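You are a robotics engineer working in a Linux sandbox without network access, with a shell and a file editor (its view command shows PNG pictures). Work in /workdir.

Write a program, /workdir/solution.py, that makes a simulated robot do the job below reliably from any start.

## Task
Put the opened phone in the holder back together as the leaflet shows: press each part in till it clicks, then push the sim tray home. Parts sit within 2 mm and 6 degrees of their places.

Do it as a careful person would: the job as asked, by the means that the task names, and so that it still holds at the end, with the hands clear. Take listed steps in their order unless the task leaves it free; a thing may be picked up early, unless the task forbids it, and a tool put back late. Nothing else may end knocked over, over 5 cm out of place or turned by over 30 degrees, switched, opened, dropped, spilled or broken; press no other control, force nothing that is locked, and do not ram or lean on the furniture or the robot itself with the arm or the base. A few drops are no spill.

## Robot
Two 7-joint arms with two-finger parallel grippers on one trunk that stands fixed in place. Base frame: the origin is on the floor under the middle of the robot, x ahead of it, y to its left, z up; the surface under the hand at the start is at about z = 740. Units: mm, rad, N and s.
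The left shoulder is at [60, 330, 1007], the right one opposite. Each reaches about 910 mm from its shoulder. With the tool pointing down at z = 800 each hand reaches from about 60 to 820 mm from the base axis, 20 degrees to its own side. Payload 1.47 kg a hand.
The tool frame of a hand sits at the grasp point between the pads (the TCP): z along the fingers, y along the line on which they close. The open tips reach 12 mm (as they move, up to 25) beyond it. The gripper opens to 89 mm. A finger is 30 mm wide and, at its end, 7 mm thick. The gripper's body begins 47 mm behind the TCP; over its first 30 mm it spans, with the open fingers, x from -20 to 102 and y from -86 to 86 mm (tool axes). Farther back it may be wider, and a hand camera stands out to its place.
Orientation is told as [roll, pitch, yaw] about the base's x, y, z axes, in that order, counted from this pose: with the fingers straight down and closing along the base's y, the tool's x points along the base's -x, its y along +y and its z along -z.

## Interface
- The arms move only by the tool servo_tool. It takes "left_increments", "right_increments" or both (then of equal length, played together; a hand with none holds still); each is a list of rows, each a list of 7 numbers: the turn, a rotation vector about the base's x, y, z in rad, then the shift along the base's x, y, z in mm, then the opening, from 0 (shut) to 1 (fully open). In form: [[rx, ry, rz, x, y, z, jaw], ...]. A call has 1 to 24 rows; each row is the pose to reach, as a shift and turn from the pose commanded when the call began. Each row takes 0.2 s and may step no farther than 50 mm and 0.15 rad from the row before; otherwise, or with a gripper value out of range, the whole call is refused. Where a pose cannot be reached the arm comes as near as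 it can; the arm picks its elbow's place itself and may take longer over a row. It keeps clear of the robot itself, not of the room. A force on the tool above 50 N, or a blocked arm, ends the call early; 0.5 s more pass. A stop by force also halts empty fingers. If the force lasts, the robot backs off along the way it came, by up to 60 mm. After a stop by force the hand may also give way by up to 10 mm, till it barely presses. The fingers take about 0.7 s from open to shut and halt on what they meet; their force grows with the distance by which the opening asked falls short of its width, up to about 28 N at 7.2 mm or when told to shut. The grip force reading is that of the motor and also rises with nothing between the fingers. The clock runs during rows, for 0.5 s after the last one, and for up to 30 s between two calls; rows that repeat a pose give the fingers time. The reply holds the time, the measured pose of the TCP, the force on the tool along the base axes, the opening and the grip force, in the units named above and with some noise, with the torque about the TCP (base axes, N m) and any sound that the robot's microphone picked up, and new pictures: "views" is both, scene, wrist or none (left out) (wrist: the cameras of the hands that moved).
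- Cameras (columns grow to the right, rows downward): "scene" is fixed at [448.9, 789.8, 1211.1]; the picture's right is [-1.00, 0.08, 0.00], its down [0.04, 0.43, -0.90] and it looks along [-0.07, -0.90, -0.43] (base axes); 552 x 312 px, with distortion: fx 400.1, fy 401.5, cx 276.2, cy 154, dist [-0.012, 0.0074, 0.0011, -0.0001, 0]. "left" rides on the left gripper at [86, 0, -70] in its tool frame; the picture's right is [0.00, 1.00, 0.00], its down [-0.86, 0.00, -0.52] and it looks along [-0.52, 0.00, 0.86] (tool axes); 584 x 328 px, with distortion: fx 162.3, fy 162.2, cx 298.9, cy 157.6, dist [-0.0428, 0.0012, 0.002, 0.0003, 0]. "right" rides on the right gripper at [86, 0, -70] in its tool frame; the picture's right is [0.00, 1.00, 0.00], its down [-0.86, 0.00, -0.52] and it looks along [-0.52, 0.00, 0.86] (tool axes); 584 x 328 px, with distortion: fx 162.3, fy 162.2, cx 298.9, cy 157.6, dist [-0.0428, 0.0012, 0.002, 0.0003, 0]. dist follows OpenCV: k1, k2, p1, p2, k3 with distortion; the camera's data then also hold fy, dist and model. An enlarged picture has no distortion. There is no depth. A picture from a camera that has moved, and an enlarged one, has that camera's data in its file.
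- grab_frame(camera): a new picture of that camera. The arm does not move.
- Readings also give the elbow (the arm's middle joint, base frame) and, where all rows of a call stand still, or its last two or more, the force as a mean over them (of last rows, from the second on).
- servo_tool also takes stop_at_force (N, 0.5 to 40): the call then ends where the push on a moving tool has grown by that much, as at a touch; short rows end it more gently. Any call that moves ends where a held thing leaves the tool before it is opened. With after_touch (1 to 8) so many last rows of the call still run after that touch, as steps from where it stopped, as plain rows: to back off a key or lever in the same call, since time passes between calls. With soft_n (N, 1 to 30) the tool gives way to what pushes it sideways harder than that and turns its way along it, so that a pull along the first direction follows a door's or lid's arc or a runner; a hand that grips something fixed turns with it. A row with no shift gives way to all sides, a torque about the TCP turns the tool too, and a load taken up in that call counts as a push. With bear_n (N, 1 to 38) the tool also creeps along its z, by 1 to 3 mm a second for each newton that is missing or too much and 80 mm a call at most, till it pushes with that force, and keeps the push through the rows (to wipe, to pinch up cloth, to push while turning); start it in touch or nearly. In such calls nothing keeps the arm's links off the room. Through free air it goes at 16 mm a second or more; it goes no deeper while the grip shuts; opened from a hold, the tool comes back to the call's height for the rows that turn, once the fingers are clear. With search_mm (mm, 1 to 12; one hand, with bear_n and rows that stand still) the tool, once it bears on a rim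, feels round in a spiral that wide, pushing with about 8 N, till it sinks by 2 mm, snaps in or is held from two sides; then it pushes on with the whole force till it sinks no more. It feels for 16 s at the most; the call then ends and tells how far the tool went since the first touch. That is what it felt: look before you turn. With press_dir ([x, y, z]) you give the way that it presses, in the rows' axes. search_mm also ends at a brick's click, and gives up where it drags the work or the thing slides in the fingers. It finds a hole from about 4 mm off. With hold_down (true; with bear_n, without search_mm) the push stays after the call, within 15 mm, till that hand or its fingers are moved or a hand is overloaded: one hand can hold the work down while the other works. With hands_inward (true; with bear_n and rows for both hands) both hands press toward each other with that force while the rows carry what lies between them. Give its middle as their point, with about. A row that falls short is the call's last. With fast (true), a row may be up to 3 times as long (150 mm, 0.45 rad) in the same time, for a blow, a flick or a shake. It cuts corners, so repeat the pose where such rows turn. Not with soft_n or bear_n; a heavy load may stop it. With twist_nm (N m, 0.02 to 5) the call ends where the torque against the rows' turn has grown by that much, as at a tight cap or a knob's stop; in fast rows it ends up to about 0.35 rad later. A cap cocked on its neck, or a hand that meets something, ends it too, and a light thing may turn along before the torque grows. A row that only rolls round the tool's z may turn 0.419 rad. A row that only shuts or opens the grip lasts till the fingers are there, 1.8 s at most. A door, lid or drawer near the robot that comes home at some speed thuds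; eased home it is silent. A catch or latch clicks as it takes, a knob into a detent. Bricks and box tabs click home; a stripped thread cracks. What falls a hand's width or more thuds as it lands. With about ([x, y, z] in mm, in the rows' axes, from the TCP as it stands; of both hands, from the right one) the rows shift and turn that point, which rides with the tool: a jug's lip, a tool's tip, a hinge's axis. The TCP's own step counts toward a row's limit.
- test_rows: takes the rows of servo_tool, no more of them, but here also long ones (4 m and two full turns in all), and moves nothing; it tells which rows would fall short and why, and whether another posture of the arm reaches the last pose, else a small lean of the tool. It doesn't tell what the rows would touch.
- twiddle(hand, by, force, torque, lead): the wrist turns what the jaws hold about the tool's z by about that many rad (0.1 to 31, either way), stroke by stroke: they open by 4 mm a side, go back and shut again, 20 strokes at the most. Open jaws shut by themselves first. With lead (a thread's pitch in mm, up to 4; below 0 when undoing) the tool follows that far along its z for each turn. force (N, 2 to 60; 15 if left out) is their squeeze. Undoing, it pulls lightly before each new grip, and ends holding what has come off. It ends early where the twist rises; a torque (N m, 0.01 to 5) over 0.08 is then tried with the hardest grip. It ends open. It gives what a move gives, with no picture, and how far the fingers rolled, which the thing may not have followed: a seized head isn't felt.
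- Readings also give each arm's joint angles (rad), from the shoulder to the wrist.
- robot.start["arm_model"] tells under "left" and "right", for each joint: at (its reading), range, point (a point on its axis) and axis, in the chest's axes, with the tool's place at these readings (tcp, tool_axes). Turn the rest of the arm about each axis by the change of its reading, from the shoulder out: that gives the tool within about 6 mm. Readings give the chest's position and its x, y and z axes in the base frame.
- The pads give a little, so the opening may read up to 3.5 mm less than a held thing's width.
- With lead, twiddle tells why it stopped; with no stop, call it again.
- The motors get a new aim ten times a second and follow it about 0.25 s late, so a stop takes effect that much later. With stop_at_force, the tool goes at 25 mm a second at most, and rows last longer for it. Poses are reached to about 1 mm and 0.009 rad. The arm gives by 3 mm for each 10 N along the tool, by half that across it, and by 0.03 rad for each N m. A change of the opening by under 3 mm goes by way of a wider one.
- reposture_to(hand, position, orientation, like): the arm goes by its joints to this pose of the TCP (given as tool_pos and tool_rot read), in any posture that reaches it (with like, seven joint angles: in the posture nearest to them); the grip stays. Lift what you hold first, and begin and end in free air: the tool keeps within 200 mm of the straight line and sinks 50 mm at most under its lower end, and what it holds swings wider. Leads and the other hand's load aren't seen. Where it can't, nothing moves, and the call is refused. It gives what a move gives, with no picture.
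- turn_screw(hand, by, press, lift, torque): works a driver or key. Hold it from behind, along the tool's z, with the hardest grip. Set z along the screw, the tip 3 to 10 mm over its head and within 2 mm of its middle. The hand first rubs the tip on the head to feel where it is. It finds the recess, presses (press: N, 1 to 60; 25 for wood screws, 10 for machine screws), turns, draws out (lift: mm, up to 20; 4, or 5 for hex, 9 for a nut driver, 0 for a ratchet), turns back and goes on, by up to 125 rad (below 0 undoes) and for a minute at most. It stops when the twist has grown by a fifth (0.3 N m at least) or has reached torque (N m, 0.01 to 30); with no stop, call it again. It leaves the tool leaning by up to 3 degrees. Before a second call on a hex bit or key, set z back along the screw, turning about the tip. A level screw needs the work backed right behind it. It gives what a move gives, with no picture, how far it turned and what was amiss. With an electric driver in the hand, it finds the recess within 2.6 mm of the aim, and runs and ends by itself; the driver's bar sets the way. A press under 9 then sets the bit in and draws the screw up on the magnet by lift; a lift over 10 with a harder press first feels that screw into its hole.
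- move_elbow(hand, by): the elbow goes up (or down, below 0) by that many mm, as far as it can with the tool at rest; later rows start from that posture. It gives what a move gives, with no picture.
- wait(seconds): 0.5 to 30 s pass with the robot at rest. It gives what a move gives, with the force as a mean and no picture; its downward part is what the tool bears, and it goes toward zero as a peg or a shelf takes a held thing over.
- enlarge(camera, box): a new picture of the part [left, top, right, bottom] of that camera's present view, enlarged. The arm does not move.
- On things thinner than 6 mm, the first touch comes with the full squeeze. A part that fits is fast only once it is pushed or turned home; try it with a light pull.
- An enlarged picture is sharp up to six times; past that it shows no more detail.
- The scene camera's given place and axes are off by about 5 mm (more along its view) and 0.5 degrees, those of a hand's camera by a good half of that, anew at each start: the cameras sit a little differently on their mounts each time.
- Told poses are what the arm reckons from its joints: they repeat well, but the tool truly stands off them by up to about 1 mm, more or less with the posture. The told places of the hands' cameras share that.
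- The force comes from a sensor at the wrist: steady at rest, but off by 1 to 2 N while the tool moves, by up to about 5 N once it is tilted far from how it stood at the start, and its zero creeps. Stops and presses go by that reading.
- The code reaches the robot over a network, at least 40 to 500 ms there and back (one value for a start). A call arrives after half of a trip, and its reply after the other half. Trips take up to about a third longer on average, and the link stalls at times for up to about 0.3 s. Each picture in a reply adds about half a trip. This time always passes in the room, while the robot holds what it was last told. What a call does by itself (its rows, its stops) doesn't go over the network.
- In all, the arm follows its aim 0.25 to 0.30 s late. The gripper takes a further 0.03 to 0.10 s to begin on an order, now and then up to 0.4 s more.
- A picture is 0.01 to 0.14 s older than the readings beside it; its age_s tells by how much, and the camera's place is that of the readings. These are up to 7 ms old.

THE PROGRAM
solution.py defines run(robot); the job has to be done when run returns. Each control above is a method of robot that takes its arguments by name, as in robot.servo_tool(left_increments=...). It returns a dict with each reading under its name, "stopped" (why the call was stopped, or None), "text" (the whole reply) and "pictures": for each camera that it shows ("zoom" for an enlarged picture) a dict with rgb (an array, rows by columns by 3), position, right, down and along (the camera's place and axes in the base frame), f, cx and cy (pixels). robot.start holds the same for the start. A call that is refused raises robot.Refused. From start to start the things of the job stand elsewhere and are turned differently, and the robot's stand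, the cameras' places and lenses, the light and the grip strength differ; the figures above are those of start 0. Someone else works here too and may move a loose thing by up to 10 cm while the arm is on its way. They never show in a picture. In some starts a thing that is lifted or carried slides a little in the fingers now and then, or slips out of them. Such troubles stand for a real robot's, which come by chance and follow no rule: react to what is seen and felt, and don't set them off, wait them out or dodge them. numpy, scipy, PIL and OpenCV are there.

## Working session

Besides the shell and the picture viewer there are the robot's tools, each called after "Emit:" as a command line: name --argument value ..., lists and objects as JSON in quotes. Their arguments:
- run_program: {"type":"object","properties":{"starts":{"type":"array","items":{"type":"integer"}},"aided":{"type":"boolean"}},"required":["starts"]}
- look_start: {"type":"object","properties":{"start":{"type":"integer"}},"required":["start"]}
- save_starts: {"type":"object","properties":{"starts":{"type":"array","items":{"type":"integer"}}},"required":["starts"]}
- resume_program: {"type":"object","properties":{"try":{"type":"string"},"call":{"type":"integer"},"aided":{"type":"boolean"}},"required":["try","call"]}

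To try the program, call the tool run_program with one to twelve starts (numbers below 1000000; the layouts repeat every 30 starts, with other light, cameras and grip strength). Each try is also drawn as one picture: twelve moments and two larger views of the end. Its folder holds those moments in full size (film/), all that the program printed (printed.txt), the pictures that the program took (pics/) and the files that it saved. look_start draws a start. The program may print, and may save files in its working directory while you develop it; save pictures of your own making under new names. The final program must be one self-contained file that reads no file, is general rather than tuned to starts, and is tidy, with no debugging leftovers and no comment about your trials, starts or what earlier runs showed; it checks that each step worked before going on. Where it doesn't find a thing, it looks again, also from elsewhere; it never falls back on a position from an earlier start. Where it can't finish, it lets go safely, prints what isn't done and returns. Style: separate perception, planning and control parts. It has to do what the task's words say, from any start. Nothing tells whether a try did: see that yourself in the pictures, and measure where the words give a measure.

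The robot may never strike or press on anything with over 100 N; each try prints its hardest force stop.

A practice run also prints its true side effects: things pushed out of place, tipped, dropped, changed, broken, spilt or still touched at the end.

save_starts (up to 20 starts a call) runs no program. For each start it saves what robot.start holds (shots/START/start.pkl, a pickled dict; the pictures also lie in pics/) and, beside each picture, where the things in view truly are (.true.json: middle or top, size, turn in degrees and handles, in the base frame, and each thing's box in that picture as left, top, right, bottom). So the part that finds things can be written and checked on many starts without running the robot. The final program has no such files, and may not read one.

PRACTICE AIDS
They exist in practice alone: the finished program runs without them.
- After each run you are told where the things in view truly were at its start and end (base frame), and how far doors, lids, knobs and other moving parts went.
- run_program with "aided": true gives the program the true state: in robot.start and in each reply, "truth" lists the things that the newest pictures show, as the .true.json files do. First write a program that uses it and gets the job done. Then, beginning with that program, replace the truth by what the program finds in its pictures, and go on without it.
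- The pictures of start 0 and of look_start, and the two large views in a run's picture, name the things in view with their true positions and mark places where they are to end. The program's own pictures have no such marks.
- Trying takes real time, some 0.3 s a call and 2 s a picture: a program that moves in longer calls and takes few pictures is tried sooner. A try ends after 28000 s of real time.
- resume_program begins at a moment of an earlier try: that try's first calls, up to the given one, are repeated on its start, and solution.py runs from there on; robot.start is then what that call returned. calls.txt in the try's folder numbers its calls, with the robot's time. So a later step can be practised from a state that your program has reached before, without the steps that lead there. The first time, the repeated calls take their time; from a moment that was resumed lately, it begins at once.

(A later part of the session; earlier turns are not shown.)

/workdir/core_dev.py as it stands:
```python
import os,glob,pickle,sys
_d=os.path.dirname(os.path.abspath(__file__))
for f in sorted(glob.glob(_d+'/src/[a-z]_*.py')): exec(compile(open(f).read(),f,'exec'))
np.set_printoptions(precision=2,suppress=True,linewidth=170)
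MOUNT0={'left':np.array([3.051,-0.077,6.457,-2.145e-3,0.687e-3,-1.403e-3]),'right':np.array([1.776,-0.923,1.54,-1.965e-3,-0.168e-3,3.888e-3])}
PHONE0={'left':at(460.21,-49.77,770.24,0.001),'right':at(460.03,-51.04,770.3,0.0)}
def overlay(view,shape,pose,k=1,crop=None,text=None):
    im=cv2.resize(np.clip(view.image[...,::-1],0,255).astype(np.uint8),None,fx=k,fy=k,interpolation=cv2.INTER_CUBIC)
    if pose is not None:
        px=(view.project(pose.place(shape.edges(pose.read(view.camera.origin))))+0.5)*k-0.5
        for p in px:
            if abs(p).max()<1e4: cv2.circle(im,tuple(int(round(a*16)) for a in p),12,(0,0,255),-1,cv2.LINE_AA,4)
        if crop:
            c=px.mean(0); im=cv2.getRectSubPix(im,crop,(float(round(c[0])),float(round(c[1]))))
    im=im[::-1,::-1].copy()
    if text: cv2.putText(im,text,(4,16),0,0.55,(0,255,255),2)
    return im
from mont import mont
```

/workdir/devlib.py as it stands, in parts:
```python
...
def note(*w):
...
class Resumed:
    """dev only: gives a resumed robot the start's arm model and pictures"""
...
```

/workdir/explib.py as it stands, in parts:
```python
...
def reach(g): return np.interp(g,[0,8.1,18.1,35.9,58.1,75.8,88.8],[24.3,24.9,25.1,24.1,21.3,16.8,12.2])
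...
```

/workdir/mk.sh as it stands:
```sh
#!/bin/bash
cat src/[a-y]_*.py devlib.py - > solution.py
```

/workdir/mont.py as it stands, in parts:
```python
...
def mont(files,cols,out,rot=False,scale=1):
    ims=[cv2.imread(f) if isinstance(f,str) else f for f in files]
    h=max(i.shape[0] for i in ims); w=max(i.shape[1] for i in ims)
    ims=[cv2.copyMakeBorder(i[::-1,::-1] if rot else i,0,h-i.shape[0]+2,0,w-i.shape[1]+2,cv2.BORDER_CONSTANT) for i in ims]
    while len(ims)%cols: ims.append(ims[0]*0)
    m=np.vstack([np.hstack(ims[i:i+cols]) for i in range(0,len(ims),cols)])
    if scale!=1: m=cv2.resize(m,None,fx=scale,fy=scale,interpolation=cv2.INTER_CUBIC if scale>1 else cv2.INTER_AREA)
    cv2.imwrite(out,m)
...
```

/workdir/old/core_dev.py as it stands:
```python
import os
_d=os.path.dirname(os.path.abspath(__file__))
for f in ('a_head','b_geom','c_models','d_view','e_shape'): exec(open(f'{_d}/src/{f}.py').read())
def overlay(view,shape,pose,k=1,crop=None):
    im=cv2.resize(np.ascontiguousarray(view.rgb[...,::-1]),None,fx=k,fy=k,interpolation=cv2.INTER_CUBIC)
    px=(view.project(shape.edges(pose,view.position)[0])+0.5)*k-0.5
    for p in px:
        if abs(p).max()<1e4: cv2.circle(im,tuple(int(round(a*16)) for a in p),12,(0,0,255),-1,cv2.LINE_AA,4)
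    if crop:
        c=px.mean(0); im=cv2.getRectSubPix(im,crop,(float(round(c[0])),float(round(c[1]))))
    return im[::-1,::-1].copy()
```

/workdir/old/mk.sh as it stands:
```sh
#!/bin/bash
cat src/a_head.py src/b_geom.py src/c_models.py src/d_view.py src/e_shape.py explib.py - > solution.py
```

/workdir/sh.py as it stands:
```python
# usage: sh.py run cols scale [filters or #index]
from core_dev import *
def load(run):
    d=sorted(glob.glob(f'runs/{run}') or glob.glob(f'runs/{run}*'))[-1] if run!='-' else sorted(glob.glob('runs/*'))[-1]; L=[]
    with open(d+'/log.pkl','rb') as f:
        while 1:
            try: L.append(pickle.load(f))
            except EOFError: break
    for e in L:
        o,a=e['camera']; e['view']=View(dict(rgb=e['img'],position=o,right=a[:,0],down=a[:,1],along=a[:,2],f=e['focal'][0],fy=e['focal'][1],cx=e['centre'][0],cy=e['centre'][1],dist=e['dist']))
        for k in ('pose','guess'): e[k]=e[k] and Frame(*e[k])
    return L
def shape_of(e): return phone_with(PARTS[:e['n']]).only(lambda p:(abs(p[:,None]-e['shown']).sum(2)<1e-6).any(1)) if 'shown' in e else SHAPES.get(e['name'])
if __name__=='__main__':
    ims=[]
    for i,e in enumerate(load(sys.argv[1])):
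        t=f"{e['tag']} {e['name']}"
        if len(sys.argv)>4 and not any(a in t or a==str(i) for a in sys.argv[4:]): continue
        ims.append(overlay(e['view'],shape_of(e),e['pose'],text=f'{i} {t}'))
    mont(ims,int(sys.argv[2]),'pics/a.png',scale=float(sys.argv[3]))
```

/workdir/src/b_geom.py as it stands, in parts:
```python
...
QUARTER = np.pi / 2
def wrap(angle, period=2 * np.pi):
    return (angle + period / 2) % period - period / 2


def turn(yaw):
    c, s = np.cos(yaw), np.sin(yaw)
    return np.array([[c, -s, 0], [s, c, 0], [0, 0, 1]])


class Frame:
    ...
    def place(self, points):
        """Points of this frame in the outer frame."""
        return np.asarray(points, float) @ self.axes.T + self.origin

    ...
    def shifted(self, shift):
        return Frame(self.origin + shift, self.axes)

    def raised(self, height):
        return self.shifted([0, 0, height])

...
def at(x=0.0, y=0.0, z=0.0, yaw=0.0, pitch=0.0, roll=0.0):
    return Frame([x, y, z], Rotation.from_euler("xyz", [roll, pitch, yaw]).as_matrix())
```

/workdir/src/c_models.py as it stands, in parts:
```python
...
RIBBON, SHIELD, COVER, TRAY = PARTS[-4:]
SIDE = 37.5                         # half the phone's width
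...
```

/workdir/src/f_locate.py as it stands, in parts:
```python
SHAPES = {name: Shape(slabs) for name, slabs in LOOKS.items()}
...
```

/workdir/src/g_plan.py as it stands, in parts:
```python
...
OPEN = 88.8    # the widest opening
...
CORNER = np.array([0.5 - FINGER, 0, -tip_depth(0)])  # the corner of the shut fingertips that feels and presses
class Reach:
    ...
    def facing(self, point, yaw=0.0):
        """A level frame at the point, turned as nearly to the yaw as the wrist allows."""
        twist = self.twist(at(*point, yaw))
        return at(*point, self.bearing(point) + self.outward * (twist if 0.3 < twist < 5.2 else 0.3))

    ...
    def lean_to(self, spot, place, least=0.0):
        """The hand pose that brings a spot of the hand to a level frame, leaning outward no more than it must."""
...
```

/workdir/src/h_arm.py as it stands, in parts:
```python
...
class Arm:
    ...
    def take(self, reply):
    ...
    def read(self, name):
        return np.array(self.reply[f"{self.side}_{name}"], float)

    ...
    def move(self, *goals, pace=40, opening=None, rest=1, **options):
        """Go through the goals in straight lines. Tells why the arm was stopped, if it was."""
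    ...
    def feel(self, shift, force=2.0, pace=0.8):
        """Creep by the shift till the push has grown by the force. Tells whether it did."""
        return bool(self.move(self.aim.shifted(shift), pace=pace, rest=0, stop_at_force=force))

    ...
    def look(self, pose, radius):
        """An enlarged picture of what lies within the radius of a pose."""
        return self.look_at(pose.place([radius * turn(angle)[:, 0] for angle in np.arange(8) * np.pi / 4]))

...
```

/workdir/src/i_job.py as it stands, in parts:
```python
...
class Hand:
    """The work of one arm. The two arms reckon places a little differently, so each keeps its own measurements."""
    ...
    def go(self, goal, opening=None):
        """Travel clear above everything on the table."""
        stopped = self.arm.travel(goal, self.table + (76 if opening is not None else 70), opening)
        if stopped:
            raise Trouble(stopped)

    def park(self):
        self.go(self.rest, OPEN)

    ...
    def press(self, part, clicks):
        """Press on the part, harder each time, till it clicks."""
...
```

Emit:
run_program --starts '[8,12,27,20,23,2,5,14,18,21]' --aided true

```text
start 8: the program ran to its end; ended at 669 s after 347 calls; force stops 0; side effects: none; picture: runs/030_start8/film.png
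truly, at the start (base frame, mm): loaded sim tray middle [538.0, -231.0, 755.0], turned -99.0 degrees; green main board middle [634.0, 193.0, 755.0], turned -116.0 degrees; large silver camera middle [604.0, 130.0, 757.0], turned -116.0 degrees; small gold camera middle [580.0, 80.0, 756.0], turned -116.0 degrees; black earpiece middle [526.0, 106.0, 756.0], turned -116.0 degrees; round vibration motor middle [472.0, 132.0, 756.0], turned -116.0 degrees; blue charging board middle [526.0, 245.0, 756.0], turned -116.0 degrees; grey loudspeaker middle [496.0, 182.0, 756.0], turned -116.0 degrees; silver phone battery middle [681.0, -259.0, 756.0], turned -99.0 degrees; orange ribbon link middle [571.0, 201.0, 754.0], turned -26.0 degrees; black board shield middle [594.0, -245.0, 755.0], turned -99.0 degrees; teal back cover middle [604.0, -368.0, 759.0], turned -99.0 degrees; blue small parts mat middle [556.0, 170.0, 747.0], turned -116.0 degrees; opened teal phone middle [560.0, -50.0, 772.0], turned -90.0 degrees; blue large parts mat middle [613.0, -317.0, 750.0], turned -99.0 degrees
truly, at the end (base frame, mm): loaded sim tray middle [538.0, -231.0, 755.0], turned -99.0 degrees; green main board middle [608.0, -60.0, 773.0], turned -90.0 degrees; large silver camera middle [626.0, -24.0, 773.0], turned -90.0 degrees; small gold camera middle [607.0, -24.0, 773.0], turned -90.0 degrees; blue charging board middle [495.0, -45.0, 772.0], turned -90.0 degrees; grey loudspeaker middle [495.0, -73.0, 772.0], turned -89.0 degrees; orange ribbon link middle [547.0, -45.0, 774.0], turned -91.0 degrees; teal back cover middle [558.0, -47.0, 775.0], turned -90.0 degrees; blue large parts mat middle [613.0, -317.0, 750.0], turned -99.0 degrees; blue small parts mat middle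 [556.0, 170.0, 747.0], turned -116.0 degrees; opened teal phone middle [560.0, -50.0, 772.0], turned -90.0 degrees
FAILED ['cover:False']

start 12: the program crashed; ended at 134 s after 61 calls; force stops 0; side effects: none; picture: runs/030_start12/film.png
truly, at the start (base frame, mm): loaded sim tray middle [592.0, -266.0, 755.0], turned -85.0 degrees; green main board middle [762.0, 177.0, 755.0], turned -112.0 degrees; large silver camera middle [737.0, 112.0, 757.0], turned -112.0 degrees; small gold camera middle [716.0, 61.0, 756.0], turned -112.0 degrees; blue charging board middle [651.0, 222.0, 756.0], turned -112.0 degrees; grey loudspeaker middle [625.0, 156.0, 756.0], turned -112.0 degrees; silver phone battery middle [738.0, -258.0, 756.0], turned -85.0 degrees; orange ribbon link middle [699.0, 181.0, 754.0], turned -22.0 degrees; black board shield middle [651.0, -265.0, 755.0], turned -85.0 degrees; teal back cover middle [690.0, -382.0, 759.0], turned -85.0 degrees; opened teal phone middle [660.0, -100.0, 772.0], turned -90.0 degrees; blue small parts mat middle [686.0, 148.0, 747.0], turned -112.0 degrees; blue large parts mat middle [686.0, -330.0, 750.0], turned -85.0 degrees
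truly, at the end (base frame, mm): loaded sim tray middle [592.0, -266.0, 755.0], turned -85.0 degrees; green main board middle [708.0, -110.0, 774.0], turned -90.0 degrees; large silver camera middle [737.0, 112.0, 757.0], turned -112.0 degrees; small gold camera middle [716.0, 61.0, 756.0], turned -112.0 degrees; blue charging board middle [651.0, 222.0, 756.0], turned -112.0 degrees; grey loudspeaker middle [625.0, 156.0, 756.0], turned -112.0 degrees; silver phone battery middle [738.0, -258.0, 756.0], turned -85.0 degrees; orange ribbon link middle [699.0, 181.0, 754.0], turned -22.0 degrees; black board shield middle [651.0, -265.0, 755.0], turned -85.0 degrees; teal back cover middle [690.0, -382.0, 759.0], turned -85.0 degrees; opened teal phone middle [660.0, -100.0, 772.0], turned -90.0 degrees; blue large parts mat middle [686.0, -330.0, 750.0], turned -85.0 degrees; phone leaflet middle [987.0, -149.0, 873.0], turned -84.0 degrees; blue small parts mat middle [686.0, 148.0, 747.0], turned -112.0 degrees
Traceback (most recent call last):
  File "solution.py", line 1051, in run
    try: ok=h.fit_tray() if p is TRAY else h.fit_part(p)
                                           ~~~~~~~~~~^^^
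  File "solution.py", line 900, in fit_part
    return self.press(part, clicks)
           ~~~~~~~~~~^^^^^^^^^^^^^^
  File "solution.py", line 884, in press
    height = self.touch(crown + [0, 0, 1], 4, 3)
  File "solution.py", line 721, in touch
    self.go(pose.raised(slack + 4), 0)
    ~~~~~~~^^^^^^^^^^^^^^^^^^^^^^^^^^^
  File "solution.py", line 706, in go
    stopped = self.arm.travel(goal, self.table + (76 if opening is not None else 70), opening)
  File "solution.py", line 630, in travel
    return self.move(*over, goal, pace=30 if opening is not None else 20, opening=opening)
           ~~~~~~~~~^^^^^^^^^^^^^^^^^^^^^^^^^^^^^^^^^^^^^^^^^^^^^^^^^^^^^^^^^^^^^^^^^^^^^^
  File "solution.py", line 621, in move
    if self.play(list(part), **options):
       ~~~~~~~~~^^^^^^^^^^^^^^^^^^^^^^^
  File "solution.py", line 587, in play
    self.take(self.robot.servo_tool(**{f"{self.side}_increments": rows}, **options))
              ~~~~~~~~~~~~~~~~~~~~~^^^^^^^^^^^^^^^^^^^^^^^^^^^^^^^^^^^^^^^^^^^^^^^^
Refused: row 1 steps farther than a row can; nothing moved

start 27: the program crashed; ended at 150 s after 73 calls; force stops 0; side effects: none; picture: runs/030_start27/film.png
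truly, at the start (base frame, mm): loaded sim tray middle [594.0, -88.0, 755.0], turned -113.0 degrees; green main board middle [756.0, 322.0, 755.0], turned -109.0 degrees; blue charging board middle [643.0, 361.0, 756.0], turned -109.0 degrees; grey loudspeaker middle [620.0, 295.0, 756.0], turned -109.0 degrees; silver phone battery middle [726.0, -150.0, 756.0], turned -113.0 degrees; orange ribbon link middle [693.0, 323.0, 754.0], turned -19.0 degrees; black board shield middle [645.0, -115.0, 755.0], turned -113.0 degrees; teal back cover middle [625.0, -237.0, 759.0], turned -113.0 degrees; opened teal phone middle [660.0, 50.0, 772.0], turned -90.0 degrees; blue small parts mat middle [682.0, 290.0, 747.0], turned -109.0 degrees; blue large parts mat middle [646.0, -189.0, 750.0], turned -113.0 degrees
truly, at the end (base frame, mm): loaded sim tray middle [594.0, -88.0, 755.0], turned -113.0 degrees; green main board middle [707.0, 40.0, 773.0], turned -90.0 degrees; large silver camera middle [733.0, 256.0, 757.0], turned -109.0 degrees; small gold camera middle [715.0, 204.0, 756.0], turned -109.0 degrees; blue charging board middle [643.0, 361.0, 756.0], turned -109.0 degrees; grey loudspeaker middle [620.0, 295.0, 756.0], turned -109.0 degrees; silver phone battery middle [726.0, -150.0, 756.0], turned -113.0 degrees; orange ribbon link middle [693.0, 323.0, 754.0], turned -19.0 degrees; black board shield middle [645.0, -115.0, 755.0], turned -113.0 degrees; teal back cover middle [625.0, -237.0, 759.0], turned -113.0 degrees; blue small parts mat middle [682.0, 290.0, 747.0], turned -109.0 degrees; opened teal phone middle [660.0, 50.0, 772.0], turned -90.0 degrees; blue large parts mat middle [646.0, -189.0, 750.0], turned -113.0 degrees; phone leaflet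 middle [960.0, -14.0, 873.0], turned -86.0 degrees
Traceback (most recent call last):
  File "solution.py", line 1051, in run
    try: ok=h.fit_tray() if p is TRAY else h.fit_part(p)
                                           ~~~~~~~~~~^^^
  File "solution.py", line 898, in fit_part
    self.set_down(part, grip, self.pick(part, pose, grip))
                              ~~~~~~~~~^^^^^^^^^^^^^^^^^^
  File "solution.py", line 853, in pick
    pose = self.reach_for(part, pose, grip)
  File "solution.py", line 832, in reach_for
    self.go((pose * grip.hand).raised(16 - min(part.hold[2] + 3, 0)), grip.width + 14)
    ~~~~~~~^^^^^^^^^^^^^^^^^^^^^^^^^^^^^^^^^^^^^^^^^^^^^^^^^^^^^^^^^^^^^^^^^^^^^^^^^^^
  File "solution.py", line 706, in go
    stopped = self.arm.travel(goal, self.table + (76 if opening is not None else 70), opening)
  File "solution.py", line 630, in travel
    return self.move(*over, goal, pace=30 if opening is not None else 20, opening=opening)
           ~~~~~~~~~^^^^^^^^^^^^^^^^^^^^^^^^^^^^^^^^^^^^^^^^^^^^^^^^^^^^^^^^^^^^^^^^^^^^^^
  File "solution.py", line 621, in move
    if self.play(list(part), **options):
       ~~~~~~~~~^^^^^^^^^^^^^^^^^^^^^^^
  File "solution.py", line 587, in play
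    self.take(self.robot.servo_tool(**{f"{self.side}_increments": rows}, **options))
              ~~~~~~~~~~~~~~~~~~~~~^^^^^^^^^^^^^^^^^^^^^^^^^^^^^^^^^^^^^^^^^^^^^^^^
Refused: row 1 steps farther than a row can; nothing moved

start 20: the program ran to its end; ended at 127 s after 60 calls; force stops 0; side effects: none; picture: runs/030_start20/film.png
truly, at the start (base frame, mm): loaded sim tray middle [409.0, -197.0, 755.0], turned -115.0 degrees; green main board middle [434.0, 249.0, 755.0], turned -89.0 degrees; large silver camera middle [435.0, 179.0, 757.0], turned -89.0 degrees; small gold camera middle [435.0, 124.0, 756.0], turned -89.0 degrees; black earpiece middle [375.0, 123.0, 756.0], turned -89.0 degrees; round vibration motor middle [315.0, 123.0, 756.0], turned -89.0 degrees; blue charging board middle [314.0, 248.0, 756.0], turned -89.0 degrees; grey loudspeaker middle [315.0, 178.0, 756.0], turned -89.0 degrees; silver phone battery middle [541.0, -262.0, 756.0], turned -115.0 degrees; orange ribbon link middle [374.0, 228.0, 754.0], turned 1.0 degrees; black board shield middle [461.0, -225.0, 755.0], turned -115.0 degrees; teal back cover middle [438.0, -347.0, 759.0], turned -115.0 degrees; opened teal phone middle [460.0, -50.0, 772.0], turned -90.0 degrees; blue small parts mat middle [374.0, 193.0, 747.0], turned -89.0 degrees; phone leaflet middle [743.0, -132.0, 873.0], turned -89.0 degrees; blue large parts mat middle [459.0, -300.0, 750.0], turned -115.0 degrees
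truly, at the end (base frame, mm): loaded sim tray middle [409.0, -197.0, 755.0], turned -115.0 degrees; green main board middle [463.0, 133.0, 745.0], turned -107.0 degrees; large silver camera middle [435.0, 179.0, 757.0], turned -89.0 degrees; small gold camera middle [435.0, 124.0, 756.0], turned -90.0 degrees; black earpiece middle [375.0, 123.0, 756.0], turned -89.0 degrees; round vibration motor middle [315.0, 123.0, 756.0], turned -89.0 degrees; blue charging board middle [314.0, 248.0, 756.0], turned -89.0 degrees; grey loudspeaker middle [315.0, 178.0, 756.0], turned -89.0 degrees; silver phone battery middle [541.0, -262.0, 756.0], turned -115.0 degrees; orange ribbon link middle [374.0, 228.0, 754.0], turned 1.0 degrees; black board shield middle [461.0, -225.0, 755.0], turned -115.0 degrees; teal back cover middle [438.0, -347.0, 759.0], turned -115.0 degrees; blue large parts mat middle [459.0, -300.0, 750.0], turned -115.0 degrees; blue small parts mat middle [374.0, 193.0, 747.0], turned -89.0 degrees; phone leaflet middle [743.0, -132.0, 873.0], turned -89.0 degrees; opened teal phone middle [460.0, -50.0, 772.0], turned -90.0 degrees
FAILED ['main board:False']

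start 23: the program ran to its end; ended at 346 s after 193 calls; force stops 0; side effects: none; picture: runs/030_start23/film.png
truly, at the start (base frame, mm): loaded sim tray middle [489.0, -366.0, 755.0], turned -71.0 degrees; green main board middle [591.0, 154.0, 755.0], turned -80.0 degrees; large silver camera middle [603.0, 85.0, 757.0], turned -80.0 degrees; blue charging board middle [473.0, 133.0, 756.0], turned -80.0 degrees; grey loudspeaker middle [485.0, 64.0, 756.0], turned -80.0 degrees; silver phone battery middle [628.0, -321.0, 756.0], turned -71.0 degrees; orange ribbon link middle [535.0, 124.0, 754.0], turned 10.0 degrees; black board shield middle [545.0, -350.0, 755.0], turned -71.0 degrees; teal back cover middle [613.0, -453.0, 759.0], turned -71.0 degrees; blue small parts mat middle [541.0, 89.0, 747.0], turned -80.0 degrees; opened teal phone middle [610.0, -150.0, 772.0], turned -90.0 degrees; blue large parts mat middle [596.0, -404.0, 750.0], turned -71.0 degrees
truly, at the end (base frame, mm): loaded sim tray middle [489.0, -366.0, 755.0], turned -71.0 degrees; green main board middle [658.0, -160.0, 773.0], turned -90.0 degrees; large silver camera middle [676.0, -125.0, 773.0], turned -90.0 degrees; small gold camera middle [657.0, -125.0, 773.0], turned -90.0 degrees; black earpiece middle [682.0, -159.0, 772.0], turned -90.0 degrees; round vibration motor middle [549.0, -123.0, 773.0], turned -80.0 degrees; blue charging board middle [473.0, 133.0, 756.0], turned -80.0 degrees; grey loudspeaker middle [485.0, 64.0, 756.0], turned -80.0 degrees; silver phone battery middle [628.0, -321.0, 756.0], turned -71.0 degrees; orange ribbon link middle [535.0, 124.0, 754.0], turned 10.0 degrees; black board shield middle [545.0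, -350.0, 755.0], turned -71.0 degrees; teal back cover middle [613.0, -453.0, 759.0], turned -71.0 degrees; blue large parts mat middle [596.0, -404.0, 750.0], turned -71.0 degrees; opened teal phone middle [610.0, -150.0, 772.0], turned -90.0 degrees; blue small parts mat middle [541.0, 89.0, 747.0], turned -80.0 degrees
FAILED ['vibration motor:False']

start 2: the program ran to its end; ended at 416 s after 224 calls; force stops 0; side effects: none; picture: runs/030_start2/film.png
truly, at the start (base frame, mm): loaded sim tray middle [445.0, -224.0, 755.0], turned -82.0 degrees; green main board middle [601.0, 228.0, 755.0], turned -85.0 degrees; large silver camera middle [607.0, 158.0, 757.0], turned -85.0 degrees; small gold camera middle [611.0, 103.0, 756.0], turned -85.0 degrees; black earpiece middle [551.0, 98.0, 756.0], turned -85.0 degrees; blue charging board middle [481.0, 218.0, 756.0], turned -85.0 degrees; grey loudspeaker middle [487.0, 148.0, 756.0], turned -85.0 degrees; silver phone battery middle [590.0, -209.0, 756.0], turned -82.0 degrees; orange ribbon link middle [543.0, 203.0, 754.0], turned 5.0 degrees; black board shield middle [503.0, -220.0, 755.0], turned -82.0 degrees; teal back cover middle [549.0, -335.0, 759.0], turned -82.0 degrees; blue small parts mat middle [546.0, 168.0, 747.0], turned -85.0 degrees; blue large parts mat middle [542.0, -284.0, 750.0], turned -82.0 degrees; opened teal phone middle [610.0, -50.0, 772.0], turned -90.0 degrees
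truly, at the end (base frame, mm): loaded sim tray middle [445.0, -224.0, 755.0], turned -82.0 degrees; green main board middle [658.0, -60.0, 773.0], turned -90.0 degrees; large silver camera middle [676.0, -25.0, 773.0], turned -90.0 degrees; small gold camera middle [657.0, -25.0, 773.0], turned -90.0 degrees; black earpiece middle [682.0, -59.0, 772.0], turned -91.0 degrees; round vibration motor middle [545.0, -22.0, 772.0], turned -99.0 degrees; blue charging board middle [545.0, -45.0, 772.0], turned -90.0 degrees; grey loudspeaker middle [499.0, 86.0, 752.0], turned -40.0 degrees; silver phone battery middle [590.0, -209.0, 756.0], turned -82.0 degrees; orange ribbon link middle [543.0, 203.0, 754.0], turned 5.0 degrees; black board shield middle [503.0, -220.0, 755.0], turned -82.0 degrees; teal back cover middle [549.0, -335.0, 759.0], turned -82.0 degrees; blue large parts mat middle [542.0, -284.0, 750.0], turned -82.0 degrees; blue small parts mat middle [546.0, 168.0, 747.0], turned -85.0 degrees; opened teal phone middle [610.0, -50.0, 772.0], turned -90.0 degrees
FAILED ['loudspeaker:False']

start 5: the program ran to its end; ended at 708 s after 376 calls; force stops 0; side effects: none; picture: runs/030_start5/film.png
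truly, at the start (base frame, mm): loaded sim tray middle [499.0, -191.0, 755.0], turned -111.0 degrees; green main board middle [683.0, 204.0, 755.0], turned -120.0 degrees; large silver camera middle [649.0, 143.0, 757.0], turned -120.0 degrees; small gold camera middle [621.0, 95.0, 756.0], turned -120.0 degrees; black earpiece middle [569.0, 125.0, 756.0], turned -120.0 degrees; round vibration motor middle [517.0, 155.0, 756.0], turned -120.0 degrees; blue charging board middle [579.0, 263.0, 756.0], turned -120.0 degrees; grey loudspeaker middle [545.0, 203.0, 756.0], turned -120.0 degrees; silver phone battery middle [634.0, -246.0, 756.0], turned -111.0 degrees; orange ribbon link middle [621.0, 216.0, 754.0], turned -30.0 degrees; black board shield middle [552.0, -215.0, 755.0], turned -111.0 degrees; teal back cover middle [538.0, -338.0, 759.0], turned -111.0 degrees; opened teal phone middle [510.0, -50.0, 772.0], turned -90.0 degrees; blue large parts mat middle [556.0, -289.0, 750.0], turned -111.0 degrees; blue small parts mat middle [604.0, 186.0, 747.0], turned -120.0 degrees; phone leaflet middle [859.0, -65.0, 873.0], turned -90.0 degrees
truly, at the end (base frame, mm): loaded sim tray middle [558.0, -73.0, 771.0], turned -90.0 degrees; green main board middle [558.0, -59.0, 773.0], turned -90.0 degrees; large silver camera middle [576.0, -24.0, 773.0], turned -90.0 degrees; small gold camera middle [557.0, -24.0, 773.0], turned -90.0 degrees; blue charging board middle [445.0, -45.0, 772.0], turned -89.0 degrees; grey loudspeaker middle [445.0, -73.0, 772.0], turned -91.0 degrees; orange ribbon link middle [497.0, -45.0, 774.0], turned -90.0 degrees; teal back cover middle [510.0, -49.0, 774.0], turned -90.0 degrees; blue large parts mat middle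 [556.0, -289.0, 750.0], turned -111.0 degrees; blue small parts mat middle [604.0, 186.0, 747.0], turned -120.0 degrees; opened teal phone middle [510.0, -50.0, 772.0], turned -90.0 degrees
FAILED []

start 14: the program ran to its end; ended at 832 s after 402 calls; force stops 0; side effects: none; picture: runs/030_start14/film.png
truly, at the start (base frame, mm): loaded sim tray middle [461.0, -131.0, 755.0], turned -77.0 degrees; green main board middle [510.0, 351.0, 755.0], turned -60.0 degrees; large silver camera middle [545.0, 291.0, 757.0], turned -60.0 degrees; small gold camera middle [573.0, 243.0, 756.0], turned -60.0 degrees; blue charging board middle [406.0, 291.0, 756.0], turned -60.0 degrees; grey loudspeaker middle [441.0, 230.0, 756.0], turned -60.0 degrees; silver phone battery middle [604.0, -101.0, 756.0], turned -77.0 degrees; orange ribbon link middle [468.0, 304.0, 754.0], turned 30.0 degrees; black board shield middle [518.0, -122.0, 755.0], turned -77.0 degrees; teal back cover middle [576.0, -231.0, 759.0], turned -77.0 degrees; opened teal phone middle [510.0, 50.0, 772.0], turned -90.0 degrees; blue small parts mat middle [486.0, 273.0, 747.0], turned -60.0 degrees; blue large parts mat middle [563.0, -181.0, 750.0], turned -77.0 degrees
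truly, at the end (base frame, mm): loaded sim tray middle [558.0, 27.0, 771.0], turned -90.0 degrees; green main board middle [558.0, 40.0, 773.0], turned -90.0 degrees; large silver camera middle [576.0, 76.0, 773.0], turned -89.0 degrees; blue charging board middle [445.0, 55.0, 772.0], turned -90.0 degrees; grey loudspeaker middle [445.0, 27.0, 772.0], turned -90.0 degrees; orange ribbon link middle [497.0, 55.0, 774.0], turned -90.0 degrees; teal back cover middle [510.0, 50.0, 775.0], turned -90.0 degrees; blue small parts mat middle [486.0, 273.0, 747.0], turned -60.0 degrees; blue large parts mat middle [563.0, -181.0, 750.0], turned -77.0 degrees; opened teal phone middle [510.0, 50.0, 772.0], turned -90.0 degrees
FAILED []

start 18: the program crashed; ended at 129 s after 65 calls; force stops 0; side effects: none; picture: runs/030_start18/film.png
truly, at the start (base frame, mm): loaded sim tray middle [492.0, -316.0, 755.0], turned -82.0 degrees; green main board middle [698.0, 93.0, 755.0], turned -104.0 degrees; large silver camera middle [681.0, 25.0, 757.0], turned -104.0 degrees; small gold camera middle [668.0, -28.0, 756.0], turned -104.0 degrees; black earpiece middle [610.0, -14.0, 756.0], turned -104.0 degrees; blue charging board middle [581.0, 122.0, 756.0], turned -104.0 degrees; grey loudspeaker middle [564.0, 54.0, 756.0], turned -104.0 degrees; silver phone battery middle [637.0, -300.0, 756.0], turned -82.0 degrees; orange ribbon link middle [635.0, 88.0, 754.0], turned -14.0 degrees; black board shield middle [550.0, -312.0, 755.0], turned -82.0 degrees; teal back cover middle [596.0, -427.0, 759.0], turned -82.0 degrees; opened teal phone middle [560.0, -150.0, 772.0], turned -90.0 degrees; blue large parts mat middle [589.0, -376.0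, 750.0], turned -82.0 degrees; blue small parts mat middle [626.0, 54.0, 747.0], turned -104.0 degrees; phone leaflet middle [873.0, -129.0, 873.0], turned -88.0 degrees
truly, at the end (base frame, mm): loaded sim tray middle [492.0, -316.0, 755.0], turned -82.0 degrees; green main board middle [608.0, -160.0, 774.0], turned -91.0 degrees; large silver camera middle [681.0, 25.0, 757.0], turned -104.0 degrees; small gold camera middle [668.0, -28.0, 756.0], turned -104.0 degrees; black earpiece middle [610.0, -14.0, 756.0], turned -104.0 degrees; round vibration motor middle [551.0, 0.0, 756.0], turned -104.0 degrees; blue charging board middle [581.0, 122.0, 756.0], turned -104.0 degrees; grey loudspeaker middle [564.0, 54.0, 756.0], turned -104.0 degrees; silver phone battery middle [637.0, -300.0, 756.0], turned -82.0 degrees; orange ribbon link middle [635.0, 88.0, 754.0], turned -14.0 degrees; black board shield middle [550.0, -312.0, 755.0], turned -82.0 degrees; teal back cover middle [596.0, -427.0, 759.0], turned -82.0 degrees; opened teal phone middle [560.0, -150.0, 772.0], turned -90.0 degrees; blue large parts mat middle [589.0, -376.0, 750.0], turned -82.0 degrees; blue small parts mat middle [626.0, 54.0, 747.0], turned -104.0 degrees; phone leaflet middle [873.0, -129.0, 873.0], turned -88.0 degrees
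Traceback (most recent call last):
  File "solution.py", line 1051, in run
    try: ok=h.fit_tray() if p is TRAY else h.fit_part(p)
                                           ~~~~~~~~~~^^^
  File "solution.py", line 900, in fit_part
    return self.press(part, clicks)
           ~~~~~~~~~~^^^^^^^^^^^^^^
  File "solution.py", line 884, in press
    height = self.touch(crown + [0, 0, 1], 4, 3)
  File "solution.py", line 724, in touch
    raise Trouble("the fingers felt nothing there")
<run_path>.Trouble: the fingers felt nothing there

During handling of the above exception, another exception occurred:

Traceback (most recent call last):
  File "solution.py", line 1053, in run
    ok=False; print('TROUBLE',t); record(h,p,h.arm.pose.place([0,0,-24]))
                                  ~~~~~~^^^^^^^^^^^^^^^^^^^^^^^^^^^^^^^^^
  File "solution.py", line 1039, in record
    h.go(h.arm.reach.lean_to((0,0,-up),h.arm.reach.facing([*where[:2],h.table],yaw)),OPEN)
         ~~~~~~~~~~~~~~~~~~~^^^^^^^^^^^^^^^^^^^^^^^^^^^^^^^^^^^^^^^^^^^^^^^^^^^^^^^^
  File "solution.py", line 520, in lean_to
    raise Trouble("it is out of reach")
<run_path>.Trouble: it is out of reach

start 21: the program ran to its end; ended at 397 s after 191 calls; force stops 0; side effects: none; picture: runs/030_start21/film.png
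truly, at the start (base frame, mm): loaded sim tray middle [540.0, -181.0, 755.0], turned -72.0 degrees; green main board middle [703.0, 306.0, 755.0], turned -112.0 degrees; large silver camera middle [677.0, 241.0, 757.0], turned -112.0 degrees; small gold camera middle [657.0, 190.0, 756.0], turned -112.0 degrees; black earpiece middle [601.0, 212.0, 756.0], turned -112.0 degrees; blue charging board middle [591.0, 350.0, 756.0], turned -112.0 degrees; grey loudspeaker middle [566.0, 285.0, 756.0], turned -112.0 degrees; silver phone battery middle [680.0, -139.0, 756.0], turned -72.0 degrees; orange ribbon link middle [640.0, 309.0, 754.0], turned -22.0 degrees; black board shield middle [596.0, -167.0, 755.0], turned -72.0 degrees; teal back cover middle [663.0, -271.0, 759.0], turned -72.0 degrees; opened teal phone middle [610.0, 50.0, 772.0], turned -90.0 degrees; blue small parts mat middle [627.0, 277.0, 747.0], turned -112.0 degrees; blue large parts mat middle [646.0, -222.0, 750.0], turned -72.0 degrees
truly, at the end (base frame, mm): loaded sim tray middle [540.0, -181.0, 755.0], turned -72.0 degrees; green main board middle [657.0, 40.0, 773.0], turned -89.0 degrees; large silver camera middle [676.0, 76.0, 773.0], turned -89.0 degrees; small gold camera middle [656.0, 76.0, 773.0], turned -88.0 degrees; round vibration motor middle [539.0, 77.0, 774.0], turned -84.0 degrees; blue charging board middle [591.0, 350.0, 756.0], turned -112.0 degrees; grey loudspeaker middle [566.0, 285.0, 756.0], turned -112.0 degrees; silver phone battery middle [680.0, -139.0, 756.0], turned -72.0 degrees; orange ribbon link middle [640.0, 309.0, 754.0], turned -22.0 degrees; black board shield middle [596.0, -167.0, 755.0], turned -72.0 degrees; teal back cover middle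 [663.0, -271.0, 759.0], turned -72.0 degrees; blue small parts mat middle [627.0, 277.0, 747.0], turned -112.0 degrees; blue large parts mat middle [646.0, -222.0, 750.0], turned -72.0 degrees; opened teal phone middle [610.0, 50.0, 772.0], turned -90.0 degrees
FAILED ['vibration motor:False']
```

```bash
cd /workdir; sed -i "s/print('##',d\[5:\].*; part=''/print('##',d[5:]); part=''/" st.py && python3 st.py 030 7; for s in 12 27 18; do echo "-- $s"; tail -6 runs/030_start$s/notes.txt | sed 's/  */ /g' | cut -c1-120; done
```

```text
## 030_start12
## 030_start14
   loudspeak | approach loudspeaker 0 [-0.4 0. 0.1 0.1 -0.1 0. ] s0.81 c0.97 [-1.65 -0.46 2.29] #32
   ribbon | approach ribbon 0 [ 0.9 0.1 0.1 -0.2 0.1 0.1] s0.64 c0.90 [-1.83 -0.32 2.39] #42
   sim tray | pushed -1.33 -0.23
## 030_start18
   main boar | TROUBLE the fingers felt nothing there
## 030_start2
   loudspeak | ! stopped in row 10 (left hand): the held thing left the tool [520.6 18.3 810.5 91.62] 14.90 0.1
   loudspeak | TROUBLE stopped in row 10 (left hand): the held thing left the tool
   loudspeak | * TRUTH loudspeaker [{'centre': [499.0, 86.0, 752.0], 'yaw': -40.0, 'tilt': 42, 'foot_top_z': [744.0, 761.0], 'size': [20.0, 18.0, 5.0]}] stop [520.69 18.35 786.5 ] rest [488.45 147.45 754.38] seat [545.25 -72.6 770.3 ]
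## 030_start20
   main boar | ! stopped in row 10 (left hand): the held thing left the tool [465.1 117.6 810.2 90.18] 30.00 0.1
   main boar | TROUBLE stopped in row 10 (left hand): the held thing left the tool
   main boar | * TRUTH main board [{'centre': [463.0, 133.0, 745.0], 'yaw': -107.0, 'tilt': 0, 'foot_top_z': [744.0, 746.0], 'size': [46.0, 33.0, 2.0]}] stop [465.15 117.55 786.2 ] rest [435.37 247.81 754.32] seat [507.53 -60.01 772.37]
## 030_start21
   vibration | in phone vibration motor [-3.5 -0.1 1. 0.2 13.8 -1. ] s0.90 c0.85 #24
   vibration | press 9 -3.44 0
   vibration | press 15 -3.44 0
## 030_start23
    | survey phone [ 602.7 -151.7 770.2 0.1] s0.41 c0.93
    | survey phone [787.4 41.5 770.2 5.3] s0.33 c0.89
    | survey phone [ 608.4 -153.1 770.2 -0. ] s0.46 c0.93
    | survey phone [792.3 40.9 770.2 1.9] s0.41 c0.89
   vibration | in phone vibration motor [ 3.2 0.3 1. -0.3 -5.1 1.9] s0.92 c0.85 #24
   vibration | press 9 0.02 0
   vibration | press 15 0.10 0
## 030_start27
## 030_start5
   vibration | in phone vibration motor [-2.5 0.4 1. 5. 3. 1. ] s0.80 c0.82 #24
   vibration | press 9 0.27 0
   vibration | press 15 -0.23 1
   sim tray | ! heard: pop
## 030_start8
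   cover | in hand cover [ 0.9 0.6 -2.5 0.3 0.3 0. ] s0.79 c0.91 #53
   cover | in phone cover [ 0.7 1.4 1.9 -0.7 -0.2 -0.3] s0.83 c0.89 #54
   cover | press 9 0.96 0
   cover | press 15 0.87 0
-- 12
before grip main board [ 0.1 0.2 -0. -0. -0. 0.1] s0.96 c0.91 #1
grip 46.00 4.9 24
approach main board 120 [ 0.3 -0.2 0.2 -0. 0. 0.1] s0.95 c1.00 [ 0.77 0.81 -0.36] #2
in hand main board [ 0.2 -0.1 0.1 0.8 -0.1 -0. ] s0.95 c0.92 #3
down True [0.02 0.35] 5.68
in phone main board [-0.1 0. 1.2 -0.3 0. -0. ] s0.99 c0.92 #4
-- 27
in phone main board [-0.8 -0. 1.2 -0.3 -0.1 -0.2] s0.87 c0.84 #4
 ! heard: snap
press 3 0.21 1
===== large camera 133.8
inspect large camera [-1. 1.1 0. -0. -0. 0.1] s0.97 c1.00 #5
felt 14.62 seen 14.37
-- 18
in hand main board [ 0. -0.4 0.3 -0.1 -0.7 -0.2] s0.87 c0.88 #3
down True [-0.15 0.2 ] 2.41
in phone main board [ 0. 0. 1.4 -0.2 -0.2 -0.9] s0.91 c0.91 #4
TROUBLE the fingers felt nothing there
dropped main board #5
dropped main board #6
```

```bash
cd /workdir
cat > part.sh <<'E'
awk -v p="===== $2" 'index($0,p)==1{on=1;print;next} /^=====/{on=0} on' runs/$1/notes.txt | grep -v "${3:-^inspect\|^felt\|^before}" | sed 's/  */ /g; s/; the commanded pose is now the measured one//' | cut -c1-${4:-110}
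E
chmod +x part.sh; ./part.sh 030_start8 cover; ./part.sh 030_start5 cover | tail -5;  ./part.sh 030_start5 sim; ./part.sh 030_start14 sim | tail -7; for s in 21 23 5 2 14 8; do ./part.sh 030_start$s vib | grep "in hand\|down\|in phone" | cut -d' ' -f1,2,4-12 | tr '\n' '|' | sed 's/motor//g; s/down True//g'; echo; done; grep -c "^scene" runs/030*/notes.txt | grep -v :0; grep -h "in phone ribbon" runs/030*/notes.txt
```

```text
===== cover 592.4
grip 74.80 10.1 0
approach cover 60 [-0.3 1. -0.8 -0.1 -0.1 0. ] s0.75 c0.81 [0.4 0.44 0.02] #52
in hand cover [ 0.9 0.6 -2.5 0.3 0.3 0. ] s0.79 c0.91 #53
down True [1.29 0.03] 8.14
down True [-0.61 0.03] 7.84
down True [-0.41 -0.07] 7.84
down True [0.09 0.23] 7.21
in phone cover [ 0.7 1.4 1.9 -0.7 -0.2 -0.3] s0.83 c0.89 #54
press 3 1.06 0
press 5 0.96 0
press 9 0.96 0
press 15 0.87 0
down True [ 0.27 -0.27] 3.30
in phone cover [ 0.1 0.2 0.9 -0.3 0. 0.1] s0.98 c0.90 #54
press 3 1.42 0
 ! heard: snap
press 5 0.22 1
===== sim tray 626.8
tray sim tray [-0.6 0.3 0.7 0.5 -0.2 -0.4] s0.92 c1.00 #57
grip 14.90 7.2 0
approach sim tray 0 [ 0.4 0.2 -0.9 0.1 -0. 0.2] s0.96 c0.94 [0.07 0.49 0.34] #58
floor felt - seen 1.18
tray sim tray [-0. 0.2 0.1 0.4 0.1 0. ] s0.93 c1.00 #59
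slot [-0.53 7.02 0.09] [ 0.2 -1. 0.5]
slot [-0.4 15.22 -0.21] [-0.1 -1.7 0.4]
 ! heard: pop
tail sim tray [ 0.6 1.1 0.2 -3.4 -0.4 0.7] s0.76 c1.00 #60
pushed 0.60 0.05
approach sim tray 0 [ 0.3 -0.8 -0.2 0.1 0.1 0. ] s0.96 c0.94 [0.15 0.65 0.46] #59
floor felt - seen 0.80
tray sim tray [ 0. -0. 0.2 0. -0. -0. ] s0.95 c1.00 #60
slot [-0.47 6.52 0.05] [ 0.1 0.7 -0.5]
slot [-0.18 16.22 -0.15] [-0.1 0.3 -0.1]
tail sim tray [-0.1 0.5 0.1 -2.5 -0.5 -0.1] s0.76 c1.00 #61
pushed -1.33 -0.23
in hand  [-0.2 0.6 0.2 0.7 8.4 0. ] s0.76| 0.28] 5.07| -0.02] 5.07| 0.49 -0.02] 5.18| -0.42] 5.27|in phone  [-3.5 -0.1 1. 0.2 13.8 -1. ] s0.90|
in hand  [ 0.1 0.8 0.3 0.4 -13.1 -0. ]| -0.09] 5.22|in phone  [ 3.2 0.3 1. -0.3 -5.1 1.9] s0.92|
in hand  [0.1 0.3 0.3 0. 3.8 0. ] s0.72| 0.15 -0.35] 5.18|in phone  [-2.5 0.4 1. 5. 3. 1. ] s0.80|
in hand  [ 0.1 0.3 0.5 1.1 -8. -0. ]| 0.26 -0.22] 5.40|in phone  [-0.4 0.7 1. 0.3 0. -3.6] s0.90 c0.87|
in hand  [-0.1 0.7 -0.5 0.7 -0. 0. ] s0.79| -1.21] 4.96| 0.39] 5.16| 0.39] 5.25| 0.09] 5.26|in phone  [0.5 0.7 1. 0.5 0.1 2. ] s0.95|
in hand  [-0.1 0.3 -0.1 0.8 -0.5 0. ] s0.77| -0.42] 5.39| 1.07 -0.22] 5.39| -0.02] 5.28| -0.22] 5.59|in phone  [ 0.1 0.6 1. 0.2 -0.1 -2.9] s0.91|
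in phone ribbon [ 0.7  0.3  1.5  0.7 -0.  -0.1] s0.87 c1.00 #44
in phone ribbon [ 0.3  0.   1.3  0.5 -0.1 -0.2] s0.87 c0.99 #44
in phone ribbon [ 0.6  0.3  1.3 -0.1  0.  -0.6] s0.86 c1.00 #44
```

```bash
cd /workdir && python3 - <<'E'
from sh import *
ims=[]
for r in ('030_start2','030_start20'):
    L=[e for e in load(r) if e['tag']=='dropped']
    ims+=[overlay(e['view'],None,None,text=r) for e in (L[0],L[1],L[3])]
ims=[ims[i] for i in (0,1,2,3)]
ims.append(cv2.resize(cv2.imread(sorted(glob.glob('runs/030_start18/film/*'))[-4]),(584,328)))
ims.append(overlay(load('030_start8')[53]['view'],SHAPES['cover'],load('030_start8')[53]['pose']))
mont(ims,2,'pics/a.png',scale=0.9)
E
```

```text
(no output)
```

View /workdir/pics/a.png

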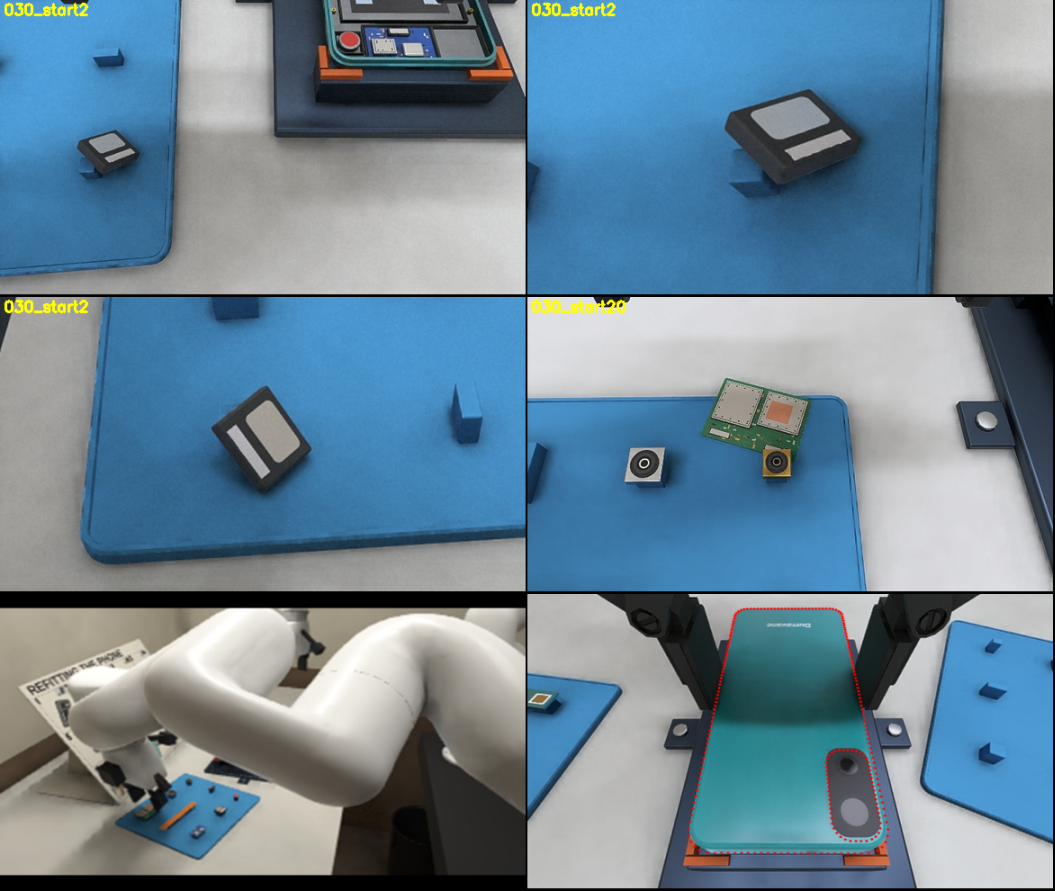

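```bash
cd /workdir && tail -13 runs/030_start5/calls.txt | tr '\n' ';'; grep -h "^phone\|^survey .* mat" runs/030_start5/notes.txt | sed 's/  */ /g'; cat > tail_x.py <<'E'
import re
def revive(robot,run,n,side):
    """dev: a Hand with the measurements noted in an earlier run"""
    L=open(f'/workdir/runs/{run}/notes.txt').read().splitlines(); num=lambda s:[[float(x) for x in g.split()] for g in re.findall(r'\[([^\]]*)\]',s)]
    p,m=num([l for l in L if l.startswith('phone')][side=='right'])[:2]
    h=Hand(Resumed(robot,n),side,[]); a=h.arm; a.take(robot.start); a.aim=a.pose; a.opening=a.gap
    a.mount=np.array(m)/[1,1,1,1e3,1e3,1e3]; h.phone=at(*p[:3],np.radians(p[3]))
    q=[num(l)[0] for l in L if l.startswith(f'survey {side} mat')]
    if q: h.mat=at(*q[-1][:3],wrap(np.radians(q[-1][3]),QUARTER))
    return h
E
cat tail_x.py >> devlib.py; cat > tail_x.py <<'E'
def run(robot):
    R,L=(revive(robot,'030_start5',5,s) for s in ('right','left')); a=R.arm
    note('heard at resume',[l for l in robot.start['text'].splitlines() if 'heard' in l])
    a.move(a.aim.shifted([0,-20,0]),pace=8); a.move(a.aim.raised(50))
    note('cover press',R.press(COVER,a.clicks))
    for u,z in ((30,5.5),(30,5.5),(10,2.0),(47.5,0)):
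        ready=R.phone*at(u,-SIDE-8,z,-QUARTER,0.3 if z<5 else 0)*at(*-CORNER)
        R.go(ready,0); pops=a.pops
        for f in (2,3,4.5,6,8,11,15):
            a.feel([0,14,0],f); note('side',u,z,f,R.phone.read(a.pose.place(CORNER)),a.read('wrist_force'),a.pops-pops) if a.pops>pops or f in (2,15) else 0
            if a.pops>pops: break
        a.move(ready,pace=5); a.move(a.aim.raised(30))
        if a.pops>pops: note('cover press',R.press(COVER,a.clicks))
    for h in (R,L):
        for f,r in ((h.mat,105),(h.phone*at(z=-20),95)):
            for yaw in (0,QUARTER*h.arm.reach.outward):
                h.go(h.arm.reach.lean_to((0,0,-170),h.arm.reach.facing(f.origin,yaw)),OPEN)
                for du in (-45,45):
                    note('scene',h.arm.side,h.arm.look(f*at(*(turn(yaw)[:2,0]*du)),r*0.75),dict(frame=(f.origin,f.axes)))
        h.park()
E
./mk.sh < tail_x.py
```

```text
364 680.7 s servo_tool;365 684.2 s servo_tool;366 687.0 s servo_tool;367 690.9 s servo_tool;368 692.4 s servo_tool;369 692.5 s enlarge;370 694.6 s servo_tool;371 699.1 s servo_tool;372 700.3 s servo_tool;373 701.2 s servo_tool;374 705.4 s servo_tool;375 706.9 s servo_tool;376 708.4 s servo_tool;phone [509.7 -49.82 769.99 0.01] [ 2.09 0.37 -1.64 -0.82 -0. -4.13] 1.00
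phone [510.69 -49.22 771. -0.16] [-1.72 -1.71 -1.5 1.97 -0.49 7.2 ] 1.00
survey left mat [604.6 185.2 739.8 -29.9] s0.95 c0.76
survey right mat [ 555.4 -288. 740.8 -20.8] s1.00 c0.75
```

Emit:
resume_program --try "runs/030_start5" --call 367 --aided true

```text
start 5: the program ran to its end; ended at 841 s after 74 calls; force stops 0; side effects: none; picture: runs/031_start5/film.png
truly, at the start (base frame, mm): loaded sim tray middle [499.0, -191.0, 755.0], turned -111.0 degrees; green main board middle [683.0, 204.0, 755.0], turned -120.0 degrees; large silver camera middle [649.0, 143.0, 757.0], turned -120.0 degrees; small gold camera middle [621.0, 95.0, 756.0], turned -120.0 degrees; black earpiece middle [569.0, 125.0, 756.0], turned -120.0 degrees; round vibration motor middle [517.0, 155.0, 756.0], turned -120.0 degrees; blue charging board middle [579.0, 263.0, 756.0], turned -120.0 degrees; grey loudspeaker middle [545.0, 203.0, 756.0], turned -120.0 degrees; silver phone battery middle [634.0, -246.0, 756.0], turned -111.0 degrees; orange ribbon link middle [621.0, 216.0, 754.0], turned -30.0 degrees; black board shield middle [552.0, -215.0, 755.0], turned -111.0 degrees; teal back cover middle [538.0, -338.0, 759.0], turned -111.0 degrees; opened teal phone middle [510.0, -50.0, 772.0], turned -90.0 degrees; blue large parts mat middle [556.0, -289.0, 750.0], turned -111.0 degrees; blue small parts mat middle [604.0, 186.0, 747.0], turned -120.0 degrees; phone leaflet middle [859.0, -65.0, 873.0], turned -90.0 degrees
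truly, at the end (base frame, mm): loaded sim tray middle [558.0, -83.0, 771.0], turned -89.0 degrees; green main board middle [558.0, -59.0, 773.0], turned -90.0 degrees; blue charging board middle [445.0, -45.0, 772.0], turned -89.0 degrees; grey loudspeaker middle [445.0, -73.0, 772.0], turned -91.0 degrees; silver phone battery middle [498.0, -50.0, 772.0], turned -90.0 degrees; orange ribbon link middle [497.0, -45.0, 774.0], turned -90.0 degrees; black board shield middle [557.0, -60.0, 775.0], turned -90.0 degrees; teal back cover middle [510.0, -50.0, 775.0], turned -90.0 degrees; blue large parts mat middle [556.0, -289.0, 750.0], turned -111.0 degrees; blue small parts mat middle [604.0, 186.0, 747.0], turned -120.0 degrees; opened teal phone middle [510.0, -50.0, 772.0], turned -90.0 degrees
```

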